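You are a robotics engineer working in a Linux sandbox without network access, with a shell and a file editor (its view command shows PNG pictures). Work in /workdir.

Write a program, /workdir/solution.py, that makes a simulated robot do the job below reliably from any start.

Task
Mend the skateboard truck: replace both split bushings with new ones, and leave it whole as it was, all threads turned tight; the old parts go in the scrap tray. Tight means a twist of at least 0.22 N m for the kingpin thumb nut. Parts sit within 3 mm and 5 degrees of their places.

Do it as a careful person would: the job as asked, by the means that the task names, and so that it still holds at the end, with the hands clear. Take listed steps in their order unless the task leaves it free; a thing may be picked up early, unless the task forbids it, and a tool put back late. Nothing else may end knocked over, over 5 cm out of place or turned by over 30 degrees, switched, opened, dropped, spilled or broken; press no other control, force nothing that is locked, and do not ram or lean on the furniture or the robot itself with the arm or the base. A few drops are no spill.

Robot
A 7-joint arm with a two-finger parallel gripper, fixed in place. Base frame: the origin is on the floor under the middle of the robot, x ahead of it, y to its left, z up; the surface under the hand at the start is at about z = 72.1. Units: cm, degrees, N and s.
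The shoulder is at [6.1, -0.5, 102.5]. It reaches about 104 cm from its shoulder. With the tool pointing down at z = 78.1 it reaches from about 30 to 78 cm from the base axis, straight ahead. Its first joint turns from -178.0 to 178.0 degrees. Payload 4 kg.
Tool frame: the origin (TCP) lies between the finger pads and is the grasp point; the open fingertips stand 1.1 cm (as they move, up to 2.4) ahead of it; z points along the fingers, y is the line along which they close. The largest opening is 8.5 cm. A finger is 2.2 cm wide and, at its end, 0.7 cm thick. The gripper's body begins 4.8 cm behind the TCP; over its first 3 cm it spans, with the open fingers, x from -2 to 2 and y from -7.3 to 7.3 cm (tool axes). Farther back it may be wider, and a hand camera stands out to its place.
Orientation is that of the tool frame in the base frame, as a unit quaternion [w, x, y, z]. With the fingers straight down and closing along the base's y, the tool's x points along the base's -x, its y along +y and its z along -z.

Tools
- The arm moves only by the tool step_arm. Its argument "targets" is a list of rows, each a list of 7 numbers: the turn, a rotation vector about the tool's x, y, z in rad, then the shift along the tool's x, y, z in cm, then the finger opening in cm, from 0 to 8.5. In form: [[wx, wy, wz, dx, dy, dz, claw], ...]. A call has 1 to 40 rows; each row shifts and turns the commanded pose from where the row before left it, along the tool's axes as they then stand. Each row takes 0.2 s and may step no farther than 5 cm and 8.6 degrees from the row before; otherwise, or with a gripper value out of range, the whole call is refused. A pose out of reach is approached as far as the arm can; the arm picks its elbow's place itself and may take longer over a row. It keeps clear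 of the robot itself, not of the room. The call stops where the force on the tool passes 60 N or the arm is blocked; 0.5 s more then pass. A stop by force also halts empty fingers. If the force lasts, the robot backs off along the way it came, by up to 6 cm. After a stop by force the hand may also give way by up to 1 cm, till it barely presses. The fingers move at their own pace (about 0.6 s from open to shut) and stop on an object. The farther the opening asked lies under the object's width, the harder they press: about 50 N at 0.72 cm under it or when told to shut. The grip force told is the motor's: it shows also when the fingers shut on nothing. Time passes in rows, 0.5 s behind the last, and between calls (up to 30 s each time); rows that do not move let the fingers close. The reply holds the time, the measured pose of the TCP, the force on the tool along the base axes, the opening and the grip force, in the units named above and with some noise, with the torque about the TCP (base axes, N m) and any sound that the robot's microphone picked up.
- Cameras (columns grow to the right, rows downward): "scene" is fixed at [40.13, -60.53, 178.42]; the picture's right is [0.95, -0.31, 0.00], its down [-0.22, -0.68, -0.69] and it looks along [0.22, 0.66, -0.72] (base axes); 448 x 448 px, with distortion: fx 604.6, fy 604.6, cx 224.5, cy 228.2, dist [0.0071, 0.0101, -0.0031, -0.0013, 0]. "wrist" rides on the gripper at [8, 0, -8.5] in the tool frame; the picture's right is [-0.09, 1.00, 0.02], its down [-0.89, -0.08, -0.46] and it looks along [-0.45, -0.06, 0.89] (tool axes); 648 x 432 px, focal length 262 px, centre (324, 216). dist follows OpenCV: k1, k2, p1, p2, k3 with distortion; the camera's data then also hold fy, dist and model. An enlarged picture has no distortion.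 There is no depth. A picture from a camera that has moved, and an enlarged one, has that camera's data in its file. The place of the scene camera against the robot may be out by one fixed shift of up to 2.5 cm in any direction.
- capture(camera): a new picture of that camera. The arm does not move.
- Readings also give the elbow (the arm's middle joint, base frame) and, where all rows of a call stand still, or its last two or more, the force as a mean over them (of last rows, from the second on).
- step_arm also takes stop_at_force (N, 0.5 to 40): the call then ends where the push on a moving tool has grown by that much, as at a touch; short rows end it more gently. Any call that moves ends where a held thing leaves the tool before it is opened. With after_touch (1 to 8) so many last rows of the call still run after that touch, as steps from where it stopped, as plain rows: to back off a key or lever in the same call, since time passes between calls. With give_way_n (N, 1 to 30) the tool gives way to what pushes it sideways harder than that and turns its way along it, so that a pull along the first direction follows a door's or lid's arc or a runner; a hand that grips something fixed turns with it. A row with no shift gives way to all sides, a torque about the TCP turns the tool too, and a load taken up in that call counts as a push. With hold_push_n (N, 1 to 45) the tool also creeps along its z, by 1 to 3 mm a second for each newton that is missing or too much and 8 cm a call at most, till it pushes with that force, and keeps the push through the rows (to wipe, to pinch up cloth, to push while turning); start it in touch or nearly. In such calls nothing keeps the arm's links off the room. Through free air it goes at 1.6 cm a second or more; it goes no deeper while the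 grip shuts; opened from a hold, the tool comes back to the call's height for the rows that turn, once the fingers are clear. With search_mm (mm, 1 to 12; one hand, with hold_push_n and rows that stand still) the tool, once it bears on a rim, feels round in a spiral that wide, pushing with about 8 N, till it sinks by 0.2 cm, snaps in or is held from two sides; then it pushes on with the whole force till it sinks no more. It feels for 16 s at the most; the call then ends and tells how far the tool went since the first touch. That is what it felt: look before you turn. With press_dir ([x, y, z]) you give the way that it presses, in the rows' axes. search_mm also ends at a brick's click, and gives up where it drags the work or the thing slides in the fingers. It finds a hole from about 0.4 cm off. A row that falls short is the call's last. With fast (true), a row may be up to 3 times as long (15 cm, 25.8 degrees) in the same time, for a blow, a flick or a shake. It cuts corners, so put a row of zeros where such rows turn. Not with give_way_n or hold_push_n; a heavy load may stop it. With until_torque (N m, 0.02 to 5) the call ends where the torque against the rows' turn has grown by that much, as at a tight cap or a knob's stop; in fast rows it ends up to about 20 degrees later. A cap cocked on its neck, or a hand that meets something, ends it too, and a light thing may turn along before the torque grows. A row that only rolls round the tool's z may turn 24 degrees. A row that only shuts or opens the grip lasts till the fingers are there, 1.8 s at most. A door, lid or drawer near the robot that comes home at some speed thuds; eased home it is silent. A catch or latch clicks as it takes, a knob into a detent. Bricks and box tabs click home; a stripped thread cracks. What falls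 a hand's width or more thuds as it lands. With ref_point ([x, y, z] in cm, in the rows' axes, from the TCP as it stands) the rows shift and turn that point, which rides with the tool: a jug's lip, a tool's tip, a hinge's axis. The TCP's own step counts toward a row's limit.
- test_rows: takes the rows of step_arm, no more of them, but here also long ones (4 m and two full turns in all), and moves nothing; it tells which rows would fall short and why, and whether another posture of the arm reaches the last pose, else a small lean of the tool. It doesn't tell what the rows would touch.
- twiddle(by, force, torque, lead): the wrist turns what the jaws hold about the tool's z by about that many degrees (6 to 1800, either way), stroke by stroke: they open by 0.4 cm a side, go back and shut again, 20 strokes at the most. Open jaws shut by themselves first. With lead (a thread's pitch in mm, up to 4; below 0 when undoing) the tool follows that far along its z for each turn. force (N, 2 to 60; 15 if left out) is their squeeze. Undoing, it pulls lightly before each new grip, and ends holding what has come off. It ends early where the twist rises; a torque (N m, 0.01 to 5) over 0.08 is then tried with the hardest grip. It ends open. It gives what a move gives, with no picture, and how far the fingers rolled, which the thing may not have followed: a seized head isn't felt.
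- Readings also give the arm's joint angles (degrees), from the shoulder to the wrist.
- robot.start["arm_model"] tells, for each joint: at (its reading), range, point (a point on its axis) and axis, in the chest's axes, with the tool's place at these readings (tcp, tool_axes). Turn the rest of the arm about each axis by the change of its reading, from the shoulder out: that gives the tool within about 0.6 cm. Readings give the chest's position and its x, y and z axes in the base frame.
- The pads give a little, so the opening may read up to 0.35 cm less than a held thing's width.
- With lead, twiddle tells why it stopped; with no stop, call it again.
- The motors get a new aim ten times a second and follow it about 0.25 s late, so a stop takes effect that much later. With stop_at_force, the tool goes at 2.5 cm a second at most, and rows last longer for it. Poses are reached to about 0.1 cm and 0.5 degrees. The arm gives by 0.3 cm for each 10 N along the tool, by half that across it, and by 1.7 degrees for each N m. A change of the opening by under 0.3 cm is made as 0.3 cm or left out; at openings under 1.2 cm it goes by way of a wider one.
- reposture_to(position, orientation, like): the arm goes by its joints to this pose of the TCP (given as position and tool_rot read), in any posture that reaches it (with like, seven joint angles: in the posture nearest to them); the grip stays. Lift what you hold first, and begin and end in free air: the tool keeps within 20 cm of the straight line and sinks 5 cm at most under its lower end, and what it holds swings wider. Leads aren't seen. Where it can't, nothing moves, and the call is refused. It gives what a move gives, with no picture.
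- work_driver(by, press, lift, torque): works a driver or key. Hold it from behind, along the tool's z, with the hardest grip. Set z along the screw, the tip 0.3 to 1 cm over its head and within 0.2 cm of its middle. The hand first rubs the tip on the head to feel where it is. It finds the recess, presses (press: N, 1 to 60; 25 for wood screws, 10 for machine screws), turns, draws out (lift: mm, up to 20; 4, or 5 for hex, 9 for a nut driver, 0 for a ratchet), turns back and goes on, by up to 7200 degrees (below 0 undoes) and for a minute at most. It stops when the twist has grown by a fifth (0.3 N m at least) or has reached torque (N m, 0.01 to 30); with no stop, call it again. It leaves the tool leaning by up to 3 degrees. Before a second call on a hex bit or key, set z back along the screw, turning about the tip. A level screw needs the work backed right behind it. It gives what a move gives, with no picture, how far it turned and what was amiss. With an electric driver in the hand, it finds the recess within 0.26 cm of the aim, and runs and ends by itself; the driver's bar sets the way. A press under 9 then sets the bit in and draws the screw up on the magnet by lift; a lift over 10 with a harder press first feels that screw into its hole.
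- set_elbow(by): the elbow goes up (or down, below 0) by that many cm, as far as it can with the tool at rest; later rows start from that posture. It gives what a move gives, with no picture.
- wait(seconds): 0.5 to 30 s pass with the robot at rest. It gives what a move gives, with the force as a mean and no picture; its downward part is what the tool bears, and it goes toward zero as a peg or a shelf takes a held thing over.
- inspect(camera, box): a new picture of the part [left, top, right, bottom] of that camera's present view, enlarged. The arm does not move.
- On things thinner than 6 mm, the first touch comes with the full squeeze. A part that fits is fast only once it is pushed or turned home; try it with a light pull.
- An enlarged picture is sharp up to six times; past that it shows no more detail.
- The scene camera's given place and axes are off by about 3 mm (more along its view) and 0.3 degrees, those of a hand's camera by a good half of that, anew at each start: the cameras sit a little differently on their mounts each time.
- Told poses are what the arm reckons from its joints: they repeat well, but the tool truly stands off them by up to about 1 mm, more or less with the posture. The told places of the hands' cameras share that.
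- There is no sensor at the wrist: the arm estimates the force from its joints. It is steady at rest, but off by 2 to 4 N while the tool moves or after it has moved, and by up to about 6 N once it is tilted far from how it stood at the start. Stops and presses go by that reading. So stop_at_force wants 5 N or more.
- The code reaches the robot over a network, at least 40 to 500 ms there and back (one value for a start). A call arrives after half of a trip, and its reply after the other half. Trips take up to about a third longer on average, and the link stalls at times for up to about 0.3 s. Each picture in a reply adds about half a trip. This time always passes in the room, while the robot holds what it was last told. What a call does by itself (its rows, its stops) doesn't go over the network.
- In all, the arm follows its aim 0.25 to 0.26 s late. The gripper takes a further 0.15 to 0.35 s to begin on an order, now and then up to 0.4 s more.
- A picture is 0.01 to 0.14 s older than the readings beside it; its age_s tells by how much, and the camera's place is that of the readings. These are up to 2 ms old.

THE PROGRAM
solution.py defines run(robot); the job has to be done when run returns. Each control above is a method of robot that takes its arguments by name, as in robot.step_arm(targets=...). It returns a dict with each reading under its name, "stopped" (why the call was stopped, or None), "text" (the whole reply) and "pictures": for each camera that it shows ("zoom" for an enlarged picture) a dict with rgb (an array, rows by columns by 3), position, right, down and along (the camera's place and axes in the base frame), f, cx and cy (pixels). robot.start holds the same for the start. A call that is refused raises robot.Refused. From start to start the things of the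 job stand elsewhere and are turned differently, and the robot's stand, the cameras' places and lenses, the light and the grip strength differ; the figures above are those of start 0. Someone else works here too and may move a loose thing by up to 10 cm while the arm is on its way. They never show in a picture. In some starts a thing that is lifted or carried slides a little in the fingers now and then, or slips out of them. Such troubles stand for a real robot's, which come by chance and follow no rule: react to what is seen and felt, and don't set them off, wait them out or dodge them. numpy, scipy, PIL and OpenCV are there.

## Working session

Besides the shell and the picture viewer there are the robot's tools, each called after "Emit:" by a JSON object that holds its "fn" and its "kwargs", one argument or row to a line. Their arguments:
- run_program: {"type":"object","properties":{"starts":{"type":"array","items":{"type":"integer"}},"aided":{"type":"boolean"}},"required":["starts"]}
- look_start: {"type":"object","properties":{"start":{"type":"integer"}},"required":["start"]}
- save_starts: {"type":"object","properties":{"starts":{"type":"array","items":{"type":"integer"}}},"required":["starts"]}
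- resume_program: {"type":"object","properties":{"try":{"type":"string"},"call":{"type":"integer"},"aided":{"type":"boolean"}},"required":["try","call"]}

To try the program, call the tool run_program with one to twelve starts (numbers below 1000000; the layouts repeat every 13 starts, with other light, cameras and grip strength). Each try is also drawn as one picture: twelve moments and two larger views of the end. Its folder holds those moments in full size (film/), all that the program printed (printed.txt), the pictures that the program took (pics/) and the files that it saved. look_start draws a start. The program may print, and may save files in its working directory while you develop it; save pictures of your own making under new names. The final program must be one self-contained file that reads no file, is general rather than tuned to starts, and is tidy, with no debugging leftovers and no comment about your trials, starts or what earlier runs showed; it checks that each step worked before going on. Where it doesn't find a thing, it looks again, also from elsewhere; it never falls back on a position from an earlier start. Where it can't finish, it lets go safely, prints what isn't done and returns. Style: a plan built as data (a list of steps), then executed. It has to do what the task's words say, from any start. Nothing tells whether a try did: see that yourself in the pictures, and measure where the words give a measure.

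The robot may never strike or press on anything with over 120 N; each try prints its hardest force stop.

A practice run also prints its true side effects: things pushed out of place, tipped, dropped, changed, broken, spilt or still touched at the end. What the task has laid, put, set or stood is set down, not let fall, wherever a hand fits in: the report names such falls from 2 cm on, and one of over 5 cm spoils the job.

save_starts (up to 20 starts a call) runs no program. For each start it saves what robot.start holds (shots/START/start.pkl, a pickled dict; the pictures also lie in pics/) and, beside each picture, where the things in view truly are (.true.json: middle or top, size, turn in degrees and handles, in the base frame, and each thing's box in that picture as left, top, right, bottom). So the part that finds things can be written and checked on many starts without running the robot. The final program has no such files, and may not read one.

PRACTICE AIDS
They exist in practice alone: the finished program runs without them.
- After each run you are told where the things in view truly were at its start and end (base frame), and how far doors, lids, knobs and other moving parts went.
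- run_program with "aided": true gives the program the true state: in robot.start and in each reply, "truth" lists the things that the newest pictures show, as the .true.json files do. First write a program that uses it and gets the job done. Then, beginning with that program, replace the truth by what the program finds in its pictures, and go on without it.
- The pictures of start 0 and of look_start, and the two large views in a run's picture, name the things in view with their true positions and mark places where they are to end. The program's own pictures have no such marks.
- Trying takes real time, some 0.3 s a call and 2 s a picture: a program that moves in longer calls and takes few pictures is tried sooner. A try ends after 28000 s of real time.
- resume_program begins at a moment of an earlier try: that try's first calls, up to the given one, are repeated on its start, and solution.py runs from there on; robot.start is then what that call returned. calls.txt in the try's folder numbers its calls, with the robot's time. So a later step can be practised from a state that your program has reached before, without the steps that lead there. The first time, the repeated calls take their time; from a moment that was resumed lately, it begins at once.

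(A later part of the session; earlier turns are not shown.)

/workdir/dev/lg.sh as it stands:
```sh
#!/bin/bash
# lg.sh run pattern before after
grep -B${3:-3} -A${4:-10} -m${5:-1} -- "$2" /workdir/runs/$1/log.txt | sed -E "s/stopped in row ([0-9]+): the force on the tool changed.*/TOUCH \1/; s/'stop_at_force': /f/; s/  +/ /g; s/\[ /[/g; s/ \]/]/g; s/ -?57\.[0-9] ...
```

```bash
cd /workdir && cat src/e_arm.py src/f_bench.py
```

```text
# ---------------------------------------------------------------- the arm

UPPER_ARM, FOREARM, HAND = 42.1, 31.4, 31.0


class Setback(Exception):
    """Something did not go as planned."""


def ensure(condition, trouble):
    if not condition:
        raise Setback(trouble)


class Arm:
    def __init__(self, robot):
        self.robot = robot
        self.read(robot.start)
        self.opening = min(self.gap, 8.5)
        self.shoulder = np.add(robot.start["chest position"], robot.start["arm_model"]["point"][1])
        self.first_view = Picture(robot.start["pictures"]["wrist"], self.tool, self.gap)
        self.mount = self.tool.inverse() @ self.first_view.camera
        self.camera_shift = np.zeros(3)

    def read(self, reply):
        w, x, y, z = reply["tool_rot"]
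        self.tool = Pose(reply["position"], Rotation.from_quat([x, y, z, w]).as_matrix())
        self.gap, self.squeeze, self.roll = reply["finger_gap"], reply["finger_force"], reply["joint angles"][6]
        return reply

    def call(self, name, **arguments):
        return self.read(getattr(self.robot, name)(**arguments))

    def look(self, point=None, radius=None):
        """A picture of the wrist camera: whole, or enlarged round a point."""
        if point is None:
            data = self.robot.capture(camera="wrist")["pictures"]["wrist"]
        else:
            view = self.first_view
            point = view.tool.at(self.tool.local(point))
            half = view.size * np.clip(radius * view.scale(point) / view.size[1], 1 / 12, 1 / 2)
            middle = np.clip(view.pixels(point), half, view.size - half)
            box = [int(round(edge)) for edge in np.r_[middle - half, middle + half]]
            data = self.robot.inspect(camera="wrist", box=box)["pictures"]["zoom"]
        return Picture(data, self.tool, self.gap, self.camera_shift)

    def inward(self, point):
        """The heading from a point back to the robot, at which the wrist is in the middle of its range."""
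        return heading_of(self.shoulder - point)

    def strain(self, pose):
        """How awkward a pose is with the elbow up, from 0 on; infinite if it is out of reach."""
        reach = pose.p - HAND * pose.z - self.shoulder
        length, side = np.linalg.norm(reach), unit(np.cross(UP, reach))
        if not 30 < length < 72.3:
            return np.inf
        droop = np.degrees(np.arccos((length ** 2 + FOREARM ** 2 - UPPER_ARM ** 2) / (2 * length * FOREARM)))
        forearm = turn(side, droop) @ reach
        hinge = np.cross(forearm, pose.z)
        twist, bend = angle_between(hinge, side), angle_between(forearm, pose.z)
        roll = angle_between(hinge, -pose.R[:, 1])
        return (twist / 90) ** 2 + (roll / 150) ** 2 if twist < 85 and 15 < bend < 110 and roll < 150 else np.inf

    def vantage(self, point, distance, aside=0.0):
        """A pose in reach from which the camera looks down on a point, or on a place aside from it."""
        heading = self.inward(point)
        for lean in (25, 15, 35, 5, 45, -5, -15):
            R = pointing_down(heading, lean)
            pose = Pose(point + aside * way(heading + 90) - R @ self.mount.at((0, 0, distance)), R)
            if self.strain(pose) < np.inf:
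                return pose
        return None

    def raise_elbow(self, point):
        """Go to a point in free air, into the posture with the elbow up and the wrist untwisted."""
        x, y, z, w = Rotation.from_matrix(pointing_down(self.inward(point))).as_quat().tolist()
        self.call("reposture_to", position=point.tolist(), orientation=[w, x, y, z],
                  like=[float(heading_of(point)), 20, 0, 75, 0, 85, 0])

    def line(self, start, end, stride):
        """Evenly spaced poses from start to end, the wrist turning the way that keeps it off its stop."""
        states = []
        for pose in (start, end):
            lean = swing(-UP, pose.z)
            roll = wrap(heading_of(-lean.T @ pose.R[:, 0]) - self.inward(pose.p))
            if abs(roll) > 150 and abs(self.roll) > 100:
                roll = self.roll + wrap(roll - self.roll)
            states.append(np.r_[pose.p, np.degrees(rotvec(lean)), roll])
        change = states[1] - states[0]
        angle = np.linalg.norm(change[3:6]) + abs(change[6]) + abs(wrap(self.inward(end.p) - self.inward(start.p)))
        count = int(max(np.linalg.norm(change[:3]) / stride, angle / 7.5)) + 1
        return [Pose(s[:3], turn(s[3:6], 1) @ pointing_down(s[6] + self.inward(s[:3])))
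                for s in np.linspace(*states, count + 1)[1:]]

    def step(self, rows, **options):
        """Run rows of a turn and a shift. Tells whether they ended at a touch that was asked for."""
        for first in range(0, len(rows), 40):
            targets = [[*map(float, row), float(self.opening)] for row in rows[first:first + 40]]
            reply = self.call("step_arm", targets=targets, **options)
            if "asked" in (reply["stopped"] or ""):
                return True
            ensure(not reply["stopped"] or "search_mm" in options, reply["stopped"])
        return False

    def move(self, *waypoints, stride=1.5, **options):
        poses = [self.tool]
        for waypoint in waypoints:
            poses += self.line(poses[-1], waypoint, stride)
        steps = [a.inverse() @ b for a, b in zip(poses, poses[1:])]
        return self.step([np.r_[rotvec(s.R), s.p] for s in steps] + [np.zeros(6)], **options)

    def feel(self, target, force=8, stride=0.2):
        """Move slowly till the hand meets something. Tells whether it did."""
        return self.move(target, stride=stride, stop_at_force=force)

    def set_opening(self, opening):
        self.opening = opening
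        self.step(np.zeros((2, 6)))


# ---------------------------------------------------------------- the bench, and finding things on it

ROUGH_TABLE_HEIGHT = 72.0


class Relief:
    """The heights of the bench on a grid in the truck's frame, each block widened by a margin."""

    CELL, COUNT = 0.2, 700

    def __init__(self, truck, blocks, margin):
        self.truck = truck
        grid = np.full((self.COUNT, self.COUNT), truck.p[2] + TABLE, np.float32)
        for block in sorted(blocks, key=lambda block: block[:, 2].max()):
            cv2.fillConvexPoly(grid, cv2.convexHull(self.cells(block)), float(block[:, 2].max()))
        size = 2 * round(margin / self.CELL) + 1
        self.grid = cv2.dilate(grid, cv2.getStructuringElement(cv2.MORPH_ELLIPSE, (size, size)))

    def cells(self, points):
        cells = np.rint(self.truck.local(points)[..., :2] / self.CELL + self.COUNT / 2)
        return cells.clip(0, self.COUNT - 1).astype(np.int32)

    def height(self, points):
        x, y = self.cells(points).T
        return self.grid[y, x]

    def clearance(self, points):
        return np.min(points[:, 2] - self.height(points))


class Thing:
    """pose is where it was last seen; seat is its place on the truck, if it has one."""

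    def __init__(self, kind, seat=None):
        self.kind, self.seat, self.pose = kind, seat, None


class Bench:
    """Where the things are, how they are found, and how the hand gets about among them."""

    def __init__(self, robot):
        self.arm = Arm(robot)
        self.things = {
            "nut": Thing(NUT, NUT_SEAT), "hanger": Thing(HANGER, HANGER_SEAT),
            "old upper": Thing(OLD_BUSHING, UPPER_SEAT), "old lower": Thing(OLD_BUSHING, LOWER_SEAT),
            "new upper": Thing(NEW_BUSHING, UPPER_SEAT), "new lower": Thing(NEW_BUSHING, LOWER_SEAT),
            "scrap tray": Thing(SCRAP_TRAY), "spares tray": Thing(SPARES_TRAY),
        }
        self.truck, self.table = None, ROUGH_TABLE_HEIGHT
        self.held, self.grip = None, None

    def others(self, thing):
        return [other for other in self.things.values() if other.pose and other not in (thing, self.held)]

    def held_pose(self):
        return self.arm.tool @ self.grip.inverse()

    def bore(self, thing):
        """The foot of a part's hole, in the truck's frame."""
        return self.truck.local(thing.pose.at(thing.kind.bore))

    def rise(self, thing):
        """How far a part stands above its seat."""
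        return self.bore(thing)[2] - thing.seat.at(thing.kind.bore)[2]

    def on_pin(self, thing):
        return bool(thing.seat) and np.hypot(*self.bore(thing)[:2]) < 0.5 and self.bore(thing)[2] < PIN_TOP + 0.2

    def relief(self, margin, without=None):
        tray = self.things["scrap tray"].pose
        x, y, _ = (self.truck.local(tray.at(SCRAP_TRAY.points)) if tray else np.zeros((1, 3))).T
        blocks = [*FIXTURES.values(), *leaflet(LEAFLET_FOOT, y.min()), *leaflet(max(LEAFLET_FOOT, x.max()), 36)]
        blocks = [self.truck.at(block) for block in blocks]
        blocks += [other.pose.at(block) for other in self.others(without) for block in other.kind.blocks]
        return Relief(self.truck, blocks, margin)

    def pass_over(self, target, opening=8.5):
        """Go to a pose, or as close above it as is safe: high with an empty hand, low and slowly with a part."""
        arm = self.arm
        if self.held:
            points = np.vstack([hand_points(arm.gap), self.grip.local(self.held.kind.points)])
            stride, height = 1.5, 1 + 0.1 * self.held.kind.radius
        else:
            arm.opening = opening
            points, stride, height = hand_points(arm.gap, opening), 3, 2
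        path = [arm.tool] + arm.line(arm.tool, target, 0.7 * stride)
        if self.truck:
            relief = self.relief(stride)
            heights = np.array([pose.p[2] for pose in path])
            lowest = heights + height - [relief.clearance(pose.at(points)) for pose in path]
            if self.held:
                heights[1:-1] = self.table
            lowest = np.maximum(lowest, heights if self.held else heights.clip(self.table + 10))
            index = np.arange(len(path))
            heights = np.max(lowest - 0.7 * stride * np.abs(index[:, None] - index), 1)
            path = [Pose((*pose.p[:2], z), pose.R) for pose, z in zip(path, heights)]
        arm.move(*path, stride=stride)

    def travel(self, target, opening=8.5):
        self.pass_over(target, opening)
        if self.arm.tool.p[2] > target.p[2] + 0.15:
            ensure(not self.arm.feel(target, 12, stride=0.5), "something was in the hand's way")
        ensure(np.linalg.norm(self.arm.tool.p - target.p) < 0.7, "the arm fell short")

    def look(self, thing, point=None, radius=None):
        """A picture in which to look for a thing, with what is known to hide it or to look like it."""
        picture = self.arm.look(point, radius)
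        if self.truck:
            picture.behind(KINGPIN, self.truck)
        if self.held not in (None, thing):
            picture.behind(self.held.kind.solids, self.held_pose())
        for other in self.others(thing):
            if other.kind is thing.kind and not (point is not None and self.on_pin(other)):
                picture.bleach(other.pose.at(other.kind.points))
        return picture

    def glimpse(self, thing, guesses=None):
        """Look for a thing close to where it is thought to be. Tells whether it is there."""
        kind, radius, slack = thing.kind, 1.5, NEAR if thing.seat else FLAT
        picture = self.look(thing, thing.pose.p, kind.radius + 1.5)
        if not guesses and kind is not HANGER and self.on_pin(thing):
            rises = np.arange(0, PIN_TOP + 0.1 - thing.seat.at(kind.bore)[2], 0.15)
            guesses = [guess + rise * UP for guess in kind.turned(self.truck @ thing.seat) for rise in rises]
            radius, slack = 0.14, ON_PIN
        score, pose = match(kind, guesses or kind.turned(thing.pose), [picture], radius, slack)
        if score > kind.sure:
            thing.pose = pose
        return score > kind.sure

    def sightings(self, thing, point):
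        """Look down round a point. Yields the poses in which two views agree that they show the thing."""
        kind, arm = thing.kind, self.arm
        distance = 28 + kind.radius
        if not arm.vantage(point, distance):
            return
        self.pass_over(arm.vantage(point, distance))
        first = self.look(thing)
        for guess in self.likely_places(thing, first, point):
            views = [arm.vantage(guess.p, distance - 8, aside) for aside in (-6, 6)]
            if not all(views):
                continue
            pictures = []
            for view in sorted(views, key=lambda view: np.linalg.norm(view.p - first.tool.p)):
                self.pass_over(view)
                pictures.insert(0, self.look(thing, guess.p, kind.radius + 2.5))
            if isinstance(kind, Tray):
                score, pose = match(kind, kind.turned(guess), pictures, 1.5, FLAT)
            else:
                ray = unit(guess.p - first.eye)
                guess = best_first(slide(kind, guess + depth * ray, pictures[0], 0.3)
                                   for depth in np.arange(-3, 3.1, 0.5))[0][1]
                score, pose = match(kind, [Pose(guess.p, pose.R) for pose in kind.lying(point)], pictures, 0.5, FREE)
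            if score > kind.sure:
                yield pose

    def likely_places(self, thing, picture, point):
        """The few poses round a point, on the table or the deck, that look most like the thing."""
        kind = thing.kind
        cell = 10 if kind.radius > 5 else 6
        steps = np.arange(cell / 2 - 15, 15, cell)
        spots = Pose(point, turn(UP, self.arm.inward(point))).at(corners(steps, steps, (0,)))
        relief = self.truck and self.relief(0, without=thing)
        if kind is TRUCK:
            spots += (kind.bottom(Pose()) - TABLE) * UP
        elif isinstance(kind, Part):
            on_deck = np.abs(self.truck.local(spots)[:, :2] - (0, -5)) < np.add((10, 21), cell / 2)
            spots = np.vstack([spots, spots[on_deck.all(1)] + (DECK - TABLE) * UP])
        places = []
        for score, pose in best_first(slide(kind, guess, picture, 0.6 * cell)
                                      for spot in spots for guess in kind.lying(spot)):
            if score < 0.35 or len(places) == 3:
                break
            buried = relief and kind is not HANGER and relief.height(pose.p) > pose.p[2] + 5.5
            if not buried and all(angle_between(pose.p - picture.eye, p.p - picture.eye) > 4 for p in places):
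                places.append(pose)
        return places

    def find(self, thing):
        """Look for a thing where it was last, and then farther and farther round there."""
        last = thing.pose.p if thing.pose else self.truck.at((8 if thing.kind is SCRAP_TRAY else -9, 24, 0))
        if thing.pose and thing.seat and np.hypot(*self.bore(thing)[:2]) < 3:
            thing.pose = self.truck @ thing.seat
            self.travel(self.hover(thing, thing.pose @ thing.kind.grip), thing.kind.opened)
            if self.glimpse(thing):
                return
        around = [(0, 0), (-7, 0), (0, 18), (-20, 0), (0, -18), (18, 0), (-20, 22), (-20, -22), (18, 22), (0, 40)]
        for offset in around:
            for pose in self.sightings(thing, level(last + self.truck.R[:, :2] @ offset) + self.table * UP):
                thing.pose = pose
                return
        raise Setback("it is nowhere to be seen")

    def hover(self, thing, grasp):
        """The pose from which the open fingers go straight down to a grasp."""
        top = self.truck.p[2] + PIN_TOP if self.on_pin(thing) else -np.inf
        top = max(top, thing.pose.p[2] + 1.2)
        return grasp + (top + 3.2 - grasp.p[2]) * grasp.z / grasp.z[2]

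    def find_truck(self, _):
        """Find the truck whose bushings are brown. The scene camera tells roughly where the board ends."""
        arm = self.arm
        scene = Picture(arm.robot.capture(camera="scene")["pictures"]["scene"], arm.tool, arm.gap)
        blue = cv2.erode(np.uint8(scene.mask(BLUE)), None)
        deck = scene.on_level(np.argwhere(blue)[:, ::-1], self.table + DECK - TABLE)
        deck = deck[np.abs(np.hypot(deck[:, 0], deck[:, 1]) - 68) < 27]
        bearing = np.percentile(heading_of(deck.T), 98) - 9 if len(deck) > 100 else 0.0
        arm.raise_elbow(48 * way(bearing) + (self.table + 38) * UP)
        for offset in (0, -20, 20, -40, 40, 10, -10):
            for pose in self.sightings(Thing(TRUCK), 68 * way(bearing + offset) + self.table * UP):
                truck = Pose(pose.p, turn(UP, heading_of(pose.R[:, 0])))
                point = truck.at(UPPER_SEAT.p)
                side = np.sign(way(arm.inward(point) - 90) @ truck.R[:, 1])
                self.pass_over(arm.vantage(point, 24, 12 * side) or arm.tool)
                picture = arm.look(point, 4).behind(TRUCK.solids, truck)
                if picture.painted(OLD_BUSHING, truck @ UPPER_SEAT) > picture.painted(NEW_BUSHING, truck @ UPPER_SEAT):
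                    self.place_truck(truck)
                    return
        raise Setback("no truck with split bushings is to be seen")

    def place_truck(self, truck):
        self.truck, self.table = truck, truck.p[2] + TABLE
        for thing in self.things.values():
            if thing.seat and thing.kind is not NEW_BUSHING:
                thing.pose = truck @ thing.seat

    def measure_truck(self, nut):
        """See the nut from three sides and touch its top. That tells where it is and how far the camera is out."""
        arm, yaw = self.arm, heading_of(self.truck.R[:, 0])
        axes, places = [], []
        for heading in (yaw + 270, yaw + 180, yaw + 90):
            self.travel(Pose(nut.pose.p + 5.7 * UP, pointing_down(heading)), NUT.opened)
            score, pose = match(NUT, NUT.turned(nut.pose), [self.look(nut, nut.pose.p, 3)], 1, LEVEL)
            ensure(score > NUT.sure, "the nut is not where the truck seemed to be")
            axes.append(np.c_[-arm.tool.R, EX, EY])
            places.append(pose.p)
        arm.set_opening(0.5)
        ensure(arm.feel(Pose(places[-1] + 2.3 * UP, arm.tool.R), 7), "the nut's top was not felt")
        height = arm.tool.p[2] - fingertip(arm.gap) - NUT.points[:, 2].max()
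        *shift, x, y = np.linalg.lstsq(np.vstack(axes), np.hstack(places - height * UP), rcond=None)[0]
        ensure(np.linalg.norm(arm.camera_shift + shift) < 1, "sight and touch of the nut disagree")
        arm.camera_shift += shift
        self.travel(Pose((x, y, height + 6.5), pointing_down(yaw + 90)), NUT.opened)
        picture = arm.look().behind(NUT.solids, Pose((x, y, height)))
        score, pose = match(HANGER, [self.truck @ HANGER_SEAT], [picture], 1, LEVEL)
        truck = pose @ HANGER_SEAT.inverse()
        ensure(score > HANGER.sure and np.hypot(*(truck.p[:2] - (x, y))) < 0.3, "the hanger does not match the nut")
        top = min(truck.p[2], height - NUT_SEAT.p[2])
        self.place_truck(Pose((x, y, top), turn(UP, heading_of(truck.R[:, 0]))))
```

```bash
cd /workdir && cat src/g_job.py src/h_plan.py
```

```text
# ---------------------------------------------------------------- handling the parts

PITCH_MM, TIGHT_NM = 1.5, 0.45


def cheapest_first(options):
    return [option[1:] for option in sorted(options, key=lambda option: option[0]) if option[0] < np.inf]


class Job(Bench):
    tight = False

    def best_grasp(self, thing):
        """The tool's pose for taking a part: as it is fitted if that can be, else so that it can be set upright."""
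        kind = thing.kind
        if kind is not HANGER and self.on_pin(thing):
            rise = max(self.rise(thing), 0.65 if kind is NUT else 0)
            return self.truck @ thing.seat @ kind.grip + rise * UP
        options = []
        for grip in kind.grips:
            grasp = thing.pose @ grip
            lean = angle_between(grasp.z, -UP)
            if lean < 50:
                cost = self.arm.strain(grasp) + lean / 30
                if kind is not OLD_BUSHING:
                    cost += 4 * (not kind.suits_fitting(grip)) + angle_between(kind.regarded(grip).z, kind.grip.z) / 10
                    cost += turn_between(kind.regarded(grip), kind.grip) / 90
                if np.linalg.norm(grasp.p - self.arm.tool.p) < 8:
                    cost += turn_between(grasp, self.arm.tool) / 40
                options += [(cost + 4 * back + 0.6 / margin, grasp + -back * grasp.z, margin)
                            for back in (0, 0.1, 0.2, 0.35, 0.5) for margin in (0.2, 0.6, 1.2)]
        reliefs = {margin: self.relief(margin, without=thing) for margin in (0.2, 0.6, 1.2)}
        hand = hand_points(kind.width, kind.opened)
        for grasp, margin in cheapest_first(options):
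            if reliefs[margin].clearance(grasp.at(hand)) > 0.1 and self.arm.strain(self.hover(thing, grasp)) < np.inf:
                return grasp
        raise Setback("the hand cannot get at it")

    def straddle(self, thing):
        """Bring the open fingers round a part, after a last look at it."""
        arm = self.arm
        for _ in range(5):
            self.travel(self.hover(thing, self.best_grasp(thing)), thing.kind.opened)
            if not self.glimpse(thing):
                self.take_stock(thing)
                continue
            grasp = self.best_grasp(thing)
            if np.linalg.norm(self.hover(thing, grasp).p - arm.tool.p) < 1 and turn_between(grasp, arm.tool) < 20:
                arm.move(self.hover(thing, grasp))
                if arm.feel(grasp, 10):
                    ensure(np.linalg.norm(arm.tool.p - grasp.p) < 0.3, "the fingers met something")
                    arm.move(arm.tool + 0.3 * UP)
                return
        raise Setback("it does not lie still")

    def twiddle(self, nut, by, **options):
        """Turn the nut between the fingers. Gives the reply; unless it came off, the hand is back in place."""
        reply = self.arm.call("twiddle", by=by, lead=float(np.sign(by)) * PITCH_MM, **options)
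        if self.arm.squeeze < 5:
            self.arm.opening = NUT.opened
            self.arm.move(self.best_grasp(nut))
            ensure(self.glimpse(nut), "the nut is no longer on the kingpin")
            self.arm.move(self.best_grasp(nut))
        return reply

    def unscrew(self, nut):
        for _ in range(6):
            nut_in_hand = self.arm.tool.inverse() @ nut.pose
            self.twiddle(nut, -720, force=40)
            if self.arm.squeeze >= 5:
                nut.pose = self.arm.tool @ nut_in_hand
                return
        raise Setback("the nut does not come off")

    def take(self, thing):
        """Grip a part and lift it clear of the kingpin, or of what it lies on."""
        arm, kind = self.arm, thing.kind
        if self.held is thing:
            return
        self.straddle(thing)
        if kind is NUT and self.on_pin(thing):
            self.unscrew(thing)
        arm.set_opening(kind.closed)
        ensure(abs(arm.gap - kind.width) < 0.25 * kind.width and arm.squeeze > 5, "the fingers missed it")
        self.held, self.grip = thing, kind.regarded(thing.pose.inverse() @ arm.tool)
        lift = PIN_TOP + 0.6 - self.bore(thing)[2] if self.on_pin(thing) else 1.0
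        ensure(not arm.feel(arm.tool + lift * UP, 40, stride=0.3), "it is stuck")
        self.see_grip()

    def see_grip(self):
        """See how the part sits in the fingers now."""
        kind, pose, tool = self.held.kind, self.held_pose(), self.arm.tool
        ensure(self.is_holding(), "it slipped out of the fingers")
        picture = self.look(self.held, pose.p, kind.radius + 1)
        spins = [pose @ Pose(R=turn(UP, yaw)) for yaw in (range(0, 72, 18) if kind is NUT else [0])]
        score, seen = match(kind, spins, [picture], 0.3, NEAR)
        if score < kind.sure + 0.15 or np.linalg.norm(seen.p - pose.p) > 0.15:
            slips = [tool @ Pose(depth * UP, turn(EY, angle)) @ tool.inverse()
                     for depth in (0, 0.4, 0.8) for angle in range(-42, 43, 7)]
            score, seen = best_first([(score, seen), match(kind, [slip @ spin for slip in slips for spin in spins],
                                                           [picture], 1.2, FREE)])[0]
        if score > kind.sure:
            self.grip = kind.regarded(seen.inverse() @ tool)
        self.held.pose = self.held_pose()
        return score > kind.sure

    def is_holding(self):
        return bool(self.held) and self.arm.squeeze > 5 and self.arm.gap > self.held.kind.closed + 0.25

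    def let_go(self):
        thing, arm = self.held, self.arm
        thing.pose, self.held = self.held_pose(), None
        arm.set_opening(thing.kind.opened)
        arm.move(self.hover(thing, arm.tool), stride=0.8)

    def best_release(self, spots, headings, margin):
        """The tool's pose for setting the held part down on one of the spots, as near the first as can be."""
        kind, in_hand = self.held.kind, self.grip.inverse()
        hand = self.grip.at(hand_points(kind.width, kind.opened))
        options = []
        for heading, lean in itertools.product(headings, range(-45, 46, 3)):
            pose = Pose(R=pointing_down(heading, lean) @ in_hand.R)
            tilt = 0 if kind is OLD_BUSHING else angle_between(pose.R @ kind.rests[0][0][2], UP)
            fall = max(kind.bottom(pose) - pose.at(hand)[:, 2].min(), 0)
            pose += (fall - kind.bottom(pose)) * UP
            cost = abs(lean) / 20 + tilt / 5 + 4 * fall
            options += [(cost + np.linalg.norm(spot - spots[0]) / 5, pose + spot) for spot in spots]
        wide, narrow = self.relief(margin), self.relief(0.6)
        for pose, in cheapest_first(options):
            if wide.clearance(pose.at(kind.points)) > -0.2 and self.arm.strain(pose @ self.grip) < np.inf:
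                if narrow.clearance(pose.at(hand)) > -0.2:
                    return pose @ self.grip
        raise Setback("there is no free place for it in reach")

    def set_down(self, release, floor):
        """Lower the held part till it stands, let go and see where it lies."""
        thing = self.held
        touched = self.arm.feel(release + -1.6 * UP, 7)
        ensure(touched and self.arm.tool.p[2] < release.p[2] + 0.9, "it did not come to stand where it should")
        self.let_go()
        if not self.glimpse(thing, thing.kind.lying(level(thing.pose.p) + floor * UP)):
            self.find(thing)

    def lay_aside(self, thing):
        """Lay a part on the free strip of table between the board and the robot."""
        self.take(thing)
        first = (-19, -3, TABLE) if thing.kind is HANGER else (-20, -23, TABLE)
        spots = self.truck.at([first, *corners(range(-25, -14, 2), range(-30, 14, 2), (TABLE,))])
        headings = heading_of(self.truck.R[:, 0]) + np.array([180] if thing.kind is HANGER else [180, 90, 270])
        self.travel(self.best_release(spots, headings, 2.5) + 2 * UP)
        self.see_grip()
        release = self.best_release(spots, headings, 2.5)
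        self.travel(release + 1.2 * UP)
        self.set_down(release, self.table)

    def scrap(self, thing):
        """Set a part down in the scrap tray, after a last look at the tray."""
        self.take(thing)
        tray = self.things["scrap tray"]
        for _ in range(3):
            planned, floor = tray.pose, self.table + TRAY_FLOOR
            inward = self.arm.inward(tray.pose.p)
            spots = [tray.pose.p - 2 * way(inward), *tray.pose.at(0.5 * corners(range(-8, 9), range(-5, 6), (0,)))]
            release = self.best_release(level(np.array(spots)) + floor * UP, inward + np.array([0, -30, 30]), 0.8)
            self.travel(release + 5 * UP)
            if not self.glimpse(tray):
                self.find(tray)
            elif np.linalg.norm(tray.pose.p - planned.p) < 0.6:
                self.set_down(release, floor)
                return
            for other in self.others(thing):
                if other.kind is OLD_BUSHING and not self.on_pin(other):
                    self.find(other)
        raise Setback("the scrap tray does not lie still")

    def fit(self, thing):
        """Put a part over the kingpin. One that is held the wrong way is first laid down and taken anew."""
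        arm, kind = self.arm, thing.kind
        self.take(thing)
        start = THREAD_START if kind is NUT else 0
        seats = [self.truck @ thing.seat @ Pose(start * UP, turn(UP, yaw)) for yaw in ((0,) if kind is HANGER else (0, 180))]
        lift = (PIN_TOP + 0.5 - start - thing.seat.at(kind.bore)[2]) * UP
        for _ in range(3):
            options = cheapest_first((arm.strain(seat @ self.grip + lift) + i, seat) for i, seat in enumerate(seats))
            if not options or not kind.suits_fitting(self.grip):
                break
            seat, = options[0]
            self.travel(seat @ self.grip + lift)
            if not self.see_grip():
                break
            if angle_between(self.held_pose().z, UP) > 3:
                continue
            arm.move(seat @ self.grip + lift)
            if self.lower_onto(seat):
                self.let_go()
                ensure(self.glimpse(thing), "it is not to be seen on its seat")
                return
            arm.move(arm.tool + (seat.p + lift - self.held_pose().p)[2] * UP, stride=0.4)
        self.lay_aside(thing)

    def lower_onto(self, seat):
        """Lower the held part down the kingpin, feeling for the hole if need be. Tells whether it got to the seat."""
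        arm = self.arm
        for push in (8, 20, 38):
            arm.feel(arm.tool + ((seat.p - self.held_pose().p)[2] - 0.04 * push - 0.2) * UP, push)
            if self.held_pose().p[2] < seat.p[2] + 0.2:
                return True
            if self.held_pose().at(self.held.kind.bore)[2] > self.truck.p[2] + PIN_TOP - 0.3:
                if push > 8:
                    break
                arm.step(np.zeros((10, 6)), hold_push_n=8, search_mm=3)
        return False

    def tighten(self, nut):
        """Screw the nut down till it takes the full twist twice running."""
        arm = self.arm
        if not self.is_seated(nut):
            self.fit(nut)
            return
        self.straddle(nut)
        for _ in range(8):
            if self.rise(nut) > THREAD_START - 0.12:
                arm.set_opening(NUT.closed)
                arm.step(np.zeros((8, 6)), hold_push_n=8)
            reply = self.twiddle(nut, 720, force=25, torque=TIGHT_NM)
            if "torque asked" in (reply["stopped"] or "") and abs(reply["fingers rolled"]) < 15:
                if self.rise(nut) < 0.15:
                    self.tight = True
                    break
                self.fit(nut)
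                raise Setback("the nut bound above its seat")
        arm.move(self.hover(nut, arm.tool))

    def take_stock(self, thing):
        """Find a thing again, unless it is in the hand, and see whether those round it have moved."""
        places = [thing.pose.p]
        if thing is not self.held:
            self.find(thing)
            places.append(thing.pose.p)
        for other in self.others(thing):
            gap = np.linalg.norm(level(other.pose.p - places), axis=1).min() - thing.kind.radius - other.kind.radius
            if gap < (10 if self.held else 3) and not self.on_pin(other):
                self.check_on(other)

    def check_on(self, thing):
        self.pass_over(self.arm.vantage(thing.pose.p, 24) or self.arm.tool)
        if not self.glimpse(thing):
            self.find(thing)

    def check_scrapped(self, thing):
        if not self.held:
            self.check_on(thing)
        if not self.is_scrapped(thing):
            self.scrap(thing)

    def free_hand(self):
        """After a setback: keep a part that hangs free in the fingers; else open them and draw back."""
        arm = self.arm
        if self.held:
            self.held.pose = self.held_pose()
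            if self.is_holding() and not self.on_pin(self.held):
                arm.feel(arm.tool + UP, 20)
                self.see_grip()
                return
            self.held = None
        if arm.squeeze > 5 and arm.gap > 0.5:
            arm.set_opening(min(arm.gap + 1.2, 8.5))
        if arm.tool.p[2] < self.table + 17:
            arm.feel(arm.tool + -3 * arm.tool.z, 20, stride=0.5)

    def withdraw(self, _):
        self.pass_over(self.arm.vantage(self.truck.at((-10, 0, 0)), 32) or self.arm.tool + 8 * UP)

    def is_aside(self, thing):
        return not self.held and thing.kind.bottom(thing.pose) < self.table + 0.8

    def is_scrapped(self, thing):
        return not self.held and np.all(np.abs(self.things["scrap tray"].pose.local(thing.pose.p)) < (6.4, 4.9, 3))

    def is_seated(self, thing):
        if self.held or not self.on_pin(thing):
            return False
        amiss = self.truck.local(thing.pose.p) - thing.seat.p
        if thing.kind is NUT:
            return amiss[2] < THREAD_START + 0.25
        return np.linalg.norm(amiss) < 0.25 and (thing.kind is not HANGER or angle_between(thing.pose.z, UP) < 4)


# ---------------------------------------------------------------- the plan

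ATTEMPTS = 8

# Each step: what it is, the thing, the action and its goal. A step without a goal raises a Setback if it fails.
PLAN = [
    ("find the truck with the split bushings", None, Job.find_truck, None),
    ("measure the truck", "nut", Job.measure_truck, None),
    ("find the scrap tray", "scrap tray", Job.find, None),
    ("find the spares tray", "spares tray", Job.find, None),
    ("find a new bushing", "new lower", Job.find, None),
    ("find a second new bushing", "new upper", Job.find, None),
    ("undo the thumb nut and lay it aside", "nut", Job.lay_aside, Job.is_aside),
    ("scrap the upper split bushing", "old upper", Job.scrap, Job.is_scrapped),
    ("lift off the hanger and lay it aside", "hanger", Job.lay_aside, Job.is_aside),
    ("scrap the lower split bushing", "old lower", Job.scrap, Job.is_scrapped),
    ("fit the new lower bushing", "new lower", Job.fit, Job.is_seated),
    ("fit the hanger", "hanger", Job.fit, Job.is_seated),
    ("fit the new upper bushing", "new upper", Job.fit, Job.is_seated),
    ("set the thumb nut on the thread", "nut", Job.fit, Job.is_seated),
    ("turn the thumb nut tight", "nut", Job.tighten, lambda job, nut: job.tight),
    ("check on the scrap tray", "scrap tray", Job.check_on, None),
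    ("check that the upper split bushing lies in it", "old upper", Job.check_scrapped, Job.is_scrapped),
    ("check that the lower split bushing lies in it", "old lower", Job.check_scrapped, Job.is_scrapped),
    ("take the hand away", None, Job.withdraw, None),
]


def carry_out(job, text, name, action, goal):
    """Repeat a step till its goal is met, taking stock after each setback. Tells whether it was met."""
    thing, upset = job.things.get(name), False
    for _ in range(ATTEMPTS if goal else 2):
        try:
            if upset:
                job.free_hand()
                if goal:
                    job.take_stock(thing)
            if not (upset and goal and goal(job, thing)):
                action(job, thing)
            if not goal or goal(job, thing):
                return True
            upset = False
        except (Setback, job.arm.robot.Refused) as trouble:
            print(f"Setback ({text}): {trouble}")
            upset = True
    return False


def give_up(job):
    """Set down what is held and get the hand clear, as far as that can be done."""
    for action in (job.free_hand, lambda: job.held and job.lay_aside(job.held), lambda: job.truck and job.withdraw(None)):
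        try:
            action()
        except (Setback, job.arm.robot.Refused) as trouble:
            print(f"Setback (stopping): {trouble}")


def run(robot):
    job = Job(robot)
    for index, step in enumerate(PLAN):
        if not carry_out(job, *step):
            give_up(job)
            print("Not done: " + "; ".join(text for text, *_ in PLAN[index:]))
            return
    print("Done: both bushings are replaced, the nut is tight and the old ones lie in the scrap tray.")
```

```bash
cd /workdir && for s in 2 9; do echo "=== $s"; dev/lg.sh 021_start$s "^Setback" 12 22; done
```

```text
=== 2
 .138 r2 t536 [54.36 -13.58 74.87] J7 21 [-9.1 0.3] F [-0.3, 0.2, -0.4] gap 3.6 78.8 
 .139 r5{f40} t538 [54.34 -13.51 75.92] J7 21 [-9.2 0.5] F [0.1, -0.4, -2.6] gap 3.6 78.9 
 M see_grip HANGER [140] 0.78 [52.32 -4.87 75.48] yaw 87.5 z [17. -0.9 54.7] | hand [-8.54 -2.15 1.15] yaw -90.0 z [-0. -8. -56.7] | err [-0.88 0.03 0.58] y-2.0 t17
 .141 r23 t544 [62.96 -1.19 89.35] J7 -76 [-0.4 -7.8] F [-0.6, -0.2, -1.7] gap 3.6 78.8 
 .142 r6{f12} t547 [62.91 -1.22 87.32] J7 -76 [-0.2 -8.2] F [-0.2, 0.1, -2.5] gap 3.6 79.2 
 M see_grip HANGER [143] 0.75 [71.62 0.57 86.2] yaw -2.6 z [-0.3 0.3] | hand [-8.62 -2.19 1.14] yaw -90.0 z [-0.1 -7.9 -56.7] | err [0.02 0.97 0.3] y-92.0 t1
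 .144 r2 t549 [62.9 -1.22 87.36] J7 -76 [-0.2 -7.8] F [-0.4, 0.2, -2.5] gap 3.6 79.1 
 .145 r24{f8} t554 [62.9 -1.16 83.37] J7 -75 [0.5 -7.9] F [-0.2, 0.5, -2.2] gap 3.6 79.2 TOUCH 24
 .146 r2 t556 [62.98 -1.14 83.39] J7 -75 [0.5 -7.9] F [-0.5, 0.3, 0.1] gap 5.0 0.0 
 .147 r7 t558 [62.88 -0.56 87.72] J7 -77 [0.6 -7.9] F [-0.5, 0.0, 0.1] gap 5.0 0.0 
 M glimpse HANGER [148] 0.72 [71.64 0.6 82.35] yaw -2.6 z [0. 0.] | truck [0.03 3.23 2.61] yaw 0.1 z [0. 0.] | err [0.04 1. 0.25] y-93.0 t0
STEP fit the new upper bushing call 148
Setback (fit the new upper bushing): the hand cannot get at it
 .149 r8{f20} t563 [62.86 -0.12 90.74] J7 -78 [0.5 -7.9] F [0.2, 0.0, -0.3] gap 5.0 0.2 
 .150 r20 t569 [58.48 10.84 89.87] J7 11 [23.4 5.4] F [0.0, -0.7, -0.6] gap 8.48 0.0 
 .152 r7 t573 [61.24 5.42 88.53] J7 17 [14.5 3.6] F [0.0, -0.2, 0.1] gap 8.48 0.0 
 .154 r9 t576 [58.46 17.16 82.87] J7 2 [14.6 3.] F [-0.4, -0.5, 0.3] gap 8.48 0.1 
 M sightings NEW_BUSHING [155, 153] 0.79 [60.35 11.99 72.66] yaw 0.0 z [0.1 0.1] | truck [-11.78 14.09 -7.09] yaw 2.7 z [0.1 0.1] | err [0.05 -0.11 0.06] y99.0 t0
 .156 r4 t579 [58.53 16.17 84.8] J7 9 [14.2 5.] F [0.7, 0.0, 0.0] gap 8.48 0.1 
 M glimpse SPARES_TRAY [157] 0.86 [58.49 16.91 71.51] yaw -46.5 z [-0. -0.] | truck [-13.87 18.91 -8.24] yaw -43.8 z [-0. -0.] | err [0.09 -0.09 -0.59] y-46.0 t0
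 .158 r16 t585 [60.31 13.22 81.5] J7 58 [0. -14.9] F [-1.2, 0.2, 0.6] gap 3.89 0.1 
 .159 r10{f12} t588 [60.41 13.15 76.99] J7 57 [-0.2 -14.9] F [-0.6, 0.2, 0.4] gap 3.89 0.0 
 M glimpse NEW_BUSHING [160] 0.85 [60.33 12.06 72.66] yaw 0.0 z [0. -0.1] | truck [-11.8 14.15 -7.08] yaw 2.7 z [0. -0.1] | err [0.03 -0.04 0.06] y99.0 t0
 .161 r2 t590 [60.31 13.22 77.1] J7 57 [-0.2 -14.9] F [-0.6, 0.2, 0.2] gap 3.89 0.0 
 .162 r13{f10} t594 [60.36 12.58 74.93] J7 57 [-0.2 -14.9] F [-0.2, -0.1, 0.2] gap 3.89 0.1 
 .163 r2 t596 [60.36 12.6 74.95] J7 57 [-0.2 -14.9] F [-0.2, -0.2, 0.2] gap 2.36 77.9 
 .164 r5{f40} t598 [60.34 12.59 75.86] J7 57 [-0.2 -14.9] F [0.1, -0.8, 0.0] gap 2.36 78.8 
 M see_grip NEW_BUSHING [165] 0.79 [60.34 12.06 73.58] yaw -180.0 z [-0. 0.] | hand [-0. -0.53 2.28] yaw -90.0 z [0.2 14.9 -55.3] | err [0.04 -0.04 0.08] y99.0 t0
 .166 r40 t608 [47.28 -22.23 77.51] J7 -7 [0.4 10.9] F [0.0, 0.1, 0.1] gap 2.36 78.5 
 .167 r7 t610 [45.13 -27.99 76.39] J7 -22 [0.6 14.8] F [-0.1, 0.0, -0.1] gap 2.36 78.1 
 M see_grip NEW_BUSHING [168] 0.86 [45.16 -27.43 74.1] yaw -2.4 z [0.1 -0.] | hand [-0.01 -0.56 2.29] yaw -90.0 z [0.1 14.8 -55.4] | err [-0.04 -0.13 0.1] y-84.0 t0
 .169 r30 t618 [47.28 -28.96 75.7] J7 90 [-1. -14.6] F [-0.7, 0.8, 0.4] gap 2.36 78.1 
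 .170 r15{f7} t620 [47.23 -28.98 74.54] J7 90 [-0.7 -14.6] F [0.1, 0.2, 0.0] gap 2.36 78.3 TOUCH 9
 .171 r2 t622 [47.23 -28.98 74.54] J7 90 [-0.7 -14.6] F [0.2, 0.3, -0.2] gap 3.92 0.1 
 .172 r4 t624 [47.2 -28.42 76.61] J7 90 [-0.7 -14.6] F [0.6, 0.5, 0.8] gap 3.92 0.0 
=== 9
 .158 r2 t574 [72.06 19.03 87.36] J7 -94 [0.4 -0.1] F [-1.4, -0.5, -0.2] gap 2.36 59.3 
 .159 r21{f8} t580 [72.01 19. 84.1] J7 -94 [0.4 -0.1] F [-0.7, -0.1, 2.1] gap 2.36 59.1 TOUCH 21
 .160 r2 t581 [72.02 19. 84.1] J7 -94 [0.4 -0.1] F [-0.3, 0.0, 1.4] gap 3.91 0.1 
 .161 r6 t583 [72.02 19.02 87.48] J7 -94 [0.4 -0.1] F [-0.8, -0.3, -1.1] gap 3.91 0.1 
 M glimpse NEW_BUSHING [162] 0.87 [72.05 18.99 82.28] yaw 5.1 z [-0. -0.] | truck [0.05 -0.09 2.82] yaw -0.0 z [-0. -0.] | err [-0.05 -0.21 0.08] y-4.0 t0
STEP set the thumb nut on the thread call 162
 .163 r25 t590 [54.08 -5.66 81.18] J7 22 [-0.2 0.2] F [-1.5, 0.5, -1.2] gap 4.84 0.1 
 .164 r11{f12} t593 [54.13 -5.71 76.65] J7 21 [-0.4 -0.4] F [-0.4, 1.8, 0.0] gap 4.84 0.0 
 M glimpse NUT [165] 0.90 [54.09 -5.66 72.17] yaw 4.5 z [0.6 0.] | truck [-20.05 -23.03 -7.29] yaw -0.6 z [0.6 -0.] | err [-0.11 -0.06 -0.03] y-85.0 t0
 .166 r2 t595 [54.07 -5.58 76.51] J7 22 [-0.6 0.4] F [0.3, -0.2, -0.7] gap 4.84 0.1 
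 .167 r15{f10} t599 [54.09 -5.76 73.73] J7 21 [-0.5 -0.1] F [-1.3, -0.3, -0.2] gap 4.84 0.1 
 .168 r2 t601 [54.1 -5.76 73.76] J7 21 [-0.5 -0.1] F [-1.5, -0.3, -0.1] gap 0.0 54.7 
Setback (set the thumb nut on the thread): the fingers missed it
 .169 r7{f20} t603 [54.16 -5.76 76.76] J7 22 [-0.5 -0.1] F [-0.5, 1.2, -2.1] gap 0.0 55.6 
 .170 r10 t606 [51.51 -5.84 90.74] J7 2 [14.7 -2.] F [-1.0, -0.4, -0.8] gap 8.53 0.1 
 .172 r6 t612 [47.26 -2.75 84.13] J7 -6 [5.1 -0.6] F [-1.8, -0.4, 0.7] gap 8.53 0.1 
 .174 r8 t615 [44.87 -14.61 84.27] J7 12 [4.8 -1.1] F [-0.7, -0.4, -0.4] gap 8.53 0.1 
 M sightings NUT [175, 173] 0.75 [47.53 -8.34 72.32] yaw 2.8 z [-0. 0.] | truck [-26.82 -25.11 -7.15] yaw -2.3 z [-0. 0.] | err [-0.07 -0.04 0.12] y-88.0 t0
 .176 r7 t619 [47.49 -8.36 81.23] J7 2 [-0.1 -0.1] F [-1.5, -0.9, -1.1] gap 4.84 0.0 
 .177 r11{f12} t622 [47.48 -8.37 76.77] J7 2 [-0.1 -0.1] F [-1.1, 1.1, -0.1] gap 4.84 0.0 
 M glimpse NUT [178] 0.91 [47.52 -8.36 72.25] yaw 2.4 z [0.3 -0.2] | truck [-26.83 -25.14 -7.22] yaw -2.7 z [0.2 -0.2] | err [-0.08 -0.06 0.05] y-88.0 t0
 .179 r2 t624 [47.54 -8.38 76.65] J7 2 [-0.1 -0.1] F [-0.2, 1.9, -0.3] gap 4.84 0.1 
 .180 r16{f10} t628 [47.51 -8.33 73.81] J7 3 [-0.2 0.4] F [-2.3, -0.3, 1.2] gap 4.84 0.0 
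 .181 r2 t630 [47.54 -8.33 73.85] J7 3 [-0.1 0.4] F [-2.6, -0.3, 3.6] gap 3.07 76.0 
 .182 r5{f40} t631 [47.58 -8.33 74.78] J7 2 [-0.1 0.4] F [-0.6, 0.6, -2.8] gap 3.07 76.2 
 M see_grip NUT [183] 0.90 [47.55 -8.3 73.16] yaw 74.8 z [0.2 -0.6] | hand [-0.01 -0.03 1.62] yaw -90.2 z [-0.2 -0.1] | err [-0.05 0. -0.04] y-87.0 t0
 .184 r39 t641 [72.01 18.93 88.09] J7 -94 [-0.2 0.1] F [-1.8, -0.6, 0.2] gap 3.07 75.9 
 .185 r3{f12} t642 [71.98 19.07 87.4] J7 -94 [-0.2 0.1] F [-2.1, -0.8, -0.3] gap 3.07 75.9 
 M see_grip NUT [186] 0.88 [71.96 19.15 85.77] yaw 2.2 z [0.3 -0.5] | hand [0. -0.07 1.64] yaw -90.6 z [0.1 -0.4] | err [-0.04 -0.05 -0.03] y-160.0 t0
 .187 r2 t644 [71.97 18.98 87.37] J7 -94 [-0.1 -0.6] F [-1.1, -1.2, -0.9] gap 3.07 76.0 
 .188 r9{f8} t647 [71.99 19.06 86.38] J7 -94 [0. -0.5] F [-2.2, 0.2, 0.7] gap 3.07 75.5 TOUCH 9
 .189 r2 t648 [72. 19.06 86.38] J7 -94 [0. -0.5] F [-0.9, -0.9, -0.8] gap 4.84 0.0 
 .190 r5 t650 [71.99 19.07 89.11] J7 -95 [0. -0.5] F [0.5, -0.3, -1.9] gap 4.84 0.1 
 M glimpse NUT [191] 0.89 [72.01 19.08 84.75] yaw 1.7 z [0. -0.] | truck [0.02 -0. 5.28] yaw -3.5 z [0. -0.] | err [0.01 -0.12 0.05] y-160.0 t0
STEP turn the thumb nut tight call 191
```

```bash
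cd /workdir && ls runs/021_start11 | grep -v '^m[0-9]' ; grep -E "^STEP|^Setback" runs/021_start5/log.txt; echo; grep -E "^STEP|^Setback" runs/021_start11/log.txt; echo;  grep -E "^STEP|^Setback" runs/021_start3/log.txt
```

```text
calls.txt
film
film.png
fits.pkl
log.txt
pics
printed.txt
solution.py
states.pkl
STEP find the truck with the split bushings call 0
STEP measure the truck call 10
STEP find the scrap tray call 20
STEP find the spares tray call 26
STEP find a new bushing call 32
STEP find a second new bushing call 38
STEP undo the thumb nut and lay it aside call 44
STEP scrap the upper split bushing call 74
STEP lift off the hanger and lay it aside call 88
STEP scrap the lower split bushing call 105
STEP fit the new lower bushing call 119
STEP fit the hanger call 135
STEP fit the new upper bushing call 151
STEP set the thumb nut on the thread call 182
STEP turn the thumb nut tight call 217
STEP check on the scrap tray call 241
STEP check that the upper split bushing lies in it call 243
STEP check that the lower split bushing lies in it call 245
STEP take the hand away call 247

STEP find the truck with the split bushings call 0
STEP measure the truck call 10
STEP find the scrap tray call 20
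STEP find the spares tray call 26
STEP find a new bushing call 32
STEP find a second new bushing call 38
STEP undo the thumb nut and lay it aside call 44
STEP scrap the upper split bushing call 69
STEP lift off the hanger and lay it aside call 84
Setback (lift off the hanger and lay it aside): stopped in row 5: the held thing left the tool; the commanded pose is now the measured one
STEP scrap the lower split bushing call 156
STEP fit the new lower bushing call 171
STEP fit the hanger call 187
STEP fit the new upper bushing call 236
STEP set the thumb nut on the thread call 252
STEP turn the thumb nut tight call 268
STEP check on the scrap tray call 292
STEP check that the upper split bushing lies in it call 294
STEP check that the lower split bushing lies in it call 296
STEP take the hand away call 298

STEP find the truck with the split bushings call 0
STEP measure the truck call 10
STEP find the scrap tray call 20
STEP find the spares tray call 26
STEP find a new bushing call 32
STEP find a second new bushing call 38
STEP undo the thumb nut and lay it aside call 44
STEP scrap the upper split bushing call 69
STEP lift off the hanger and lay it aside call 84
STEP scrap the lower split bushing call 101
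Setback (scrap the lower split bushing): stopped in row 14: the held thing left the tool; the commanded pose is now the measured one
STEP fit the new lower bushing call 127
STEP fit the hanger call 143
STEP fit the new upper bushing call 159
STEP set the thumb nut on the thread call 175
STEP turn the thumb nut tight call 191
STEP check on the scrap tray call 215
STEP check that the upper split bushing lies in it call 217
STEP check that the lower split bushing lies in it call 219
STEP take the hand away call 221
```

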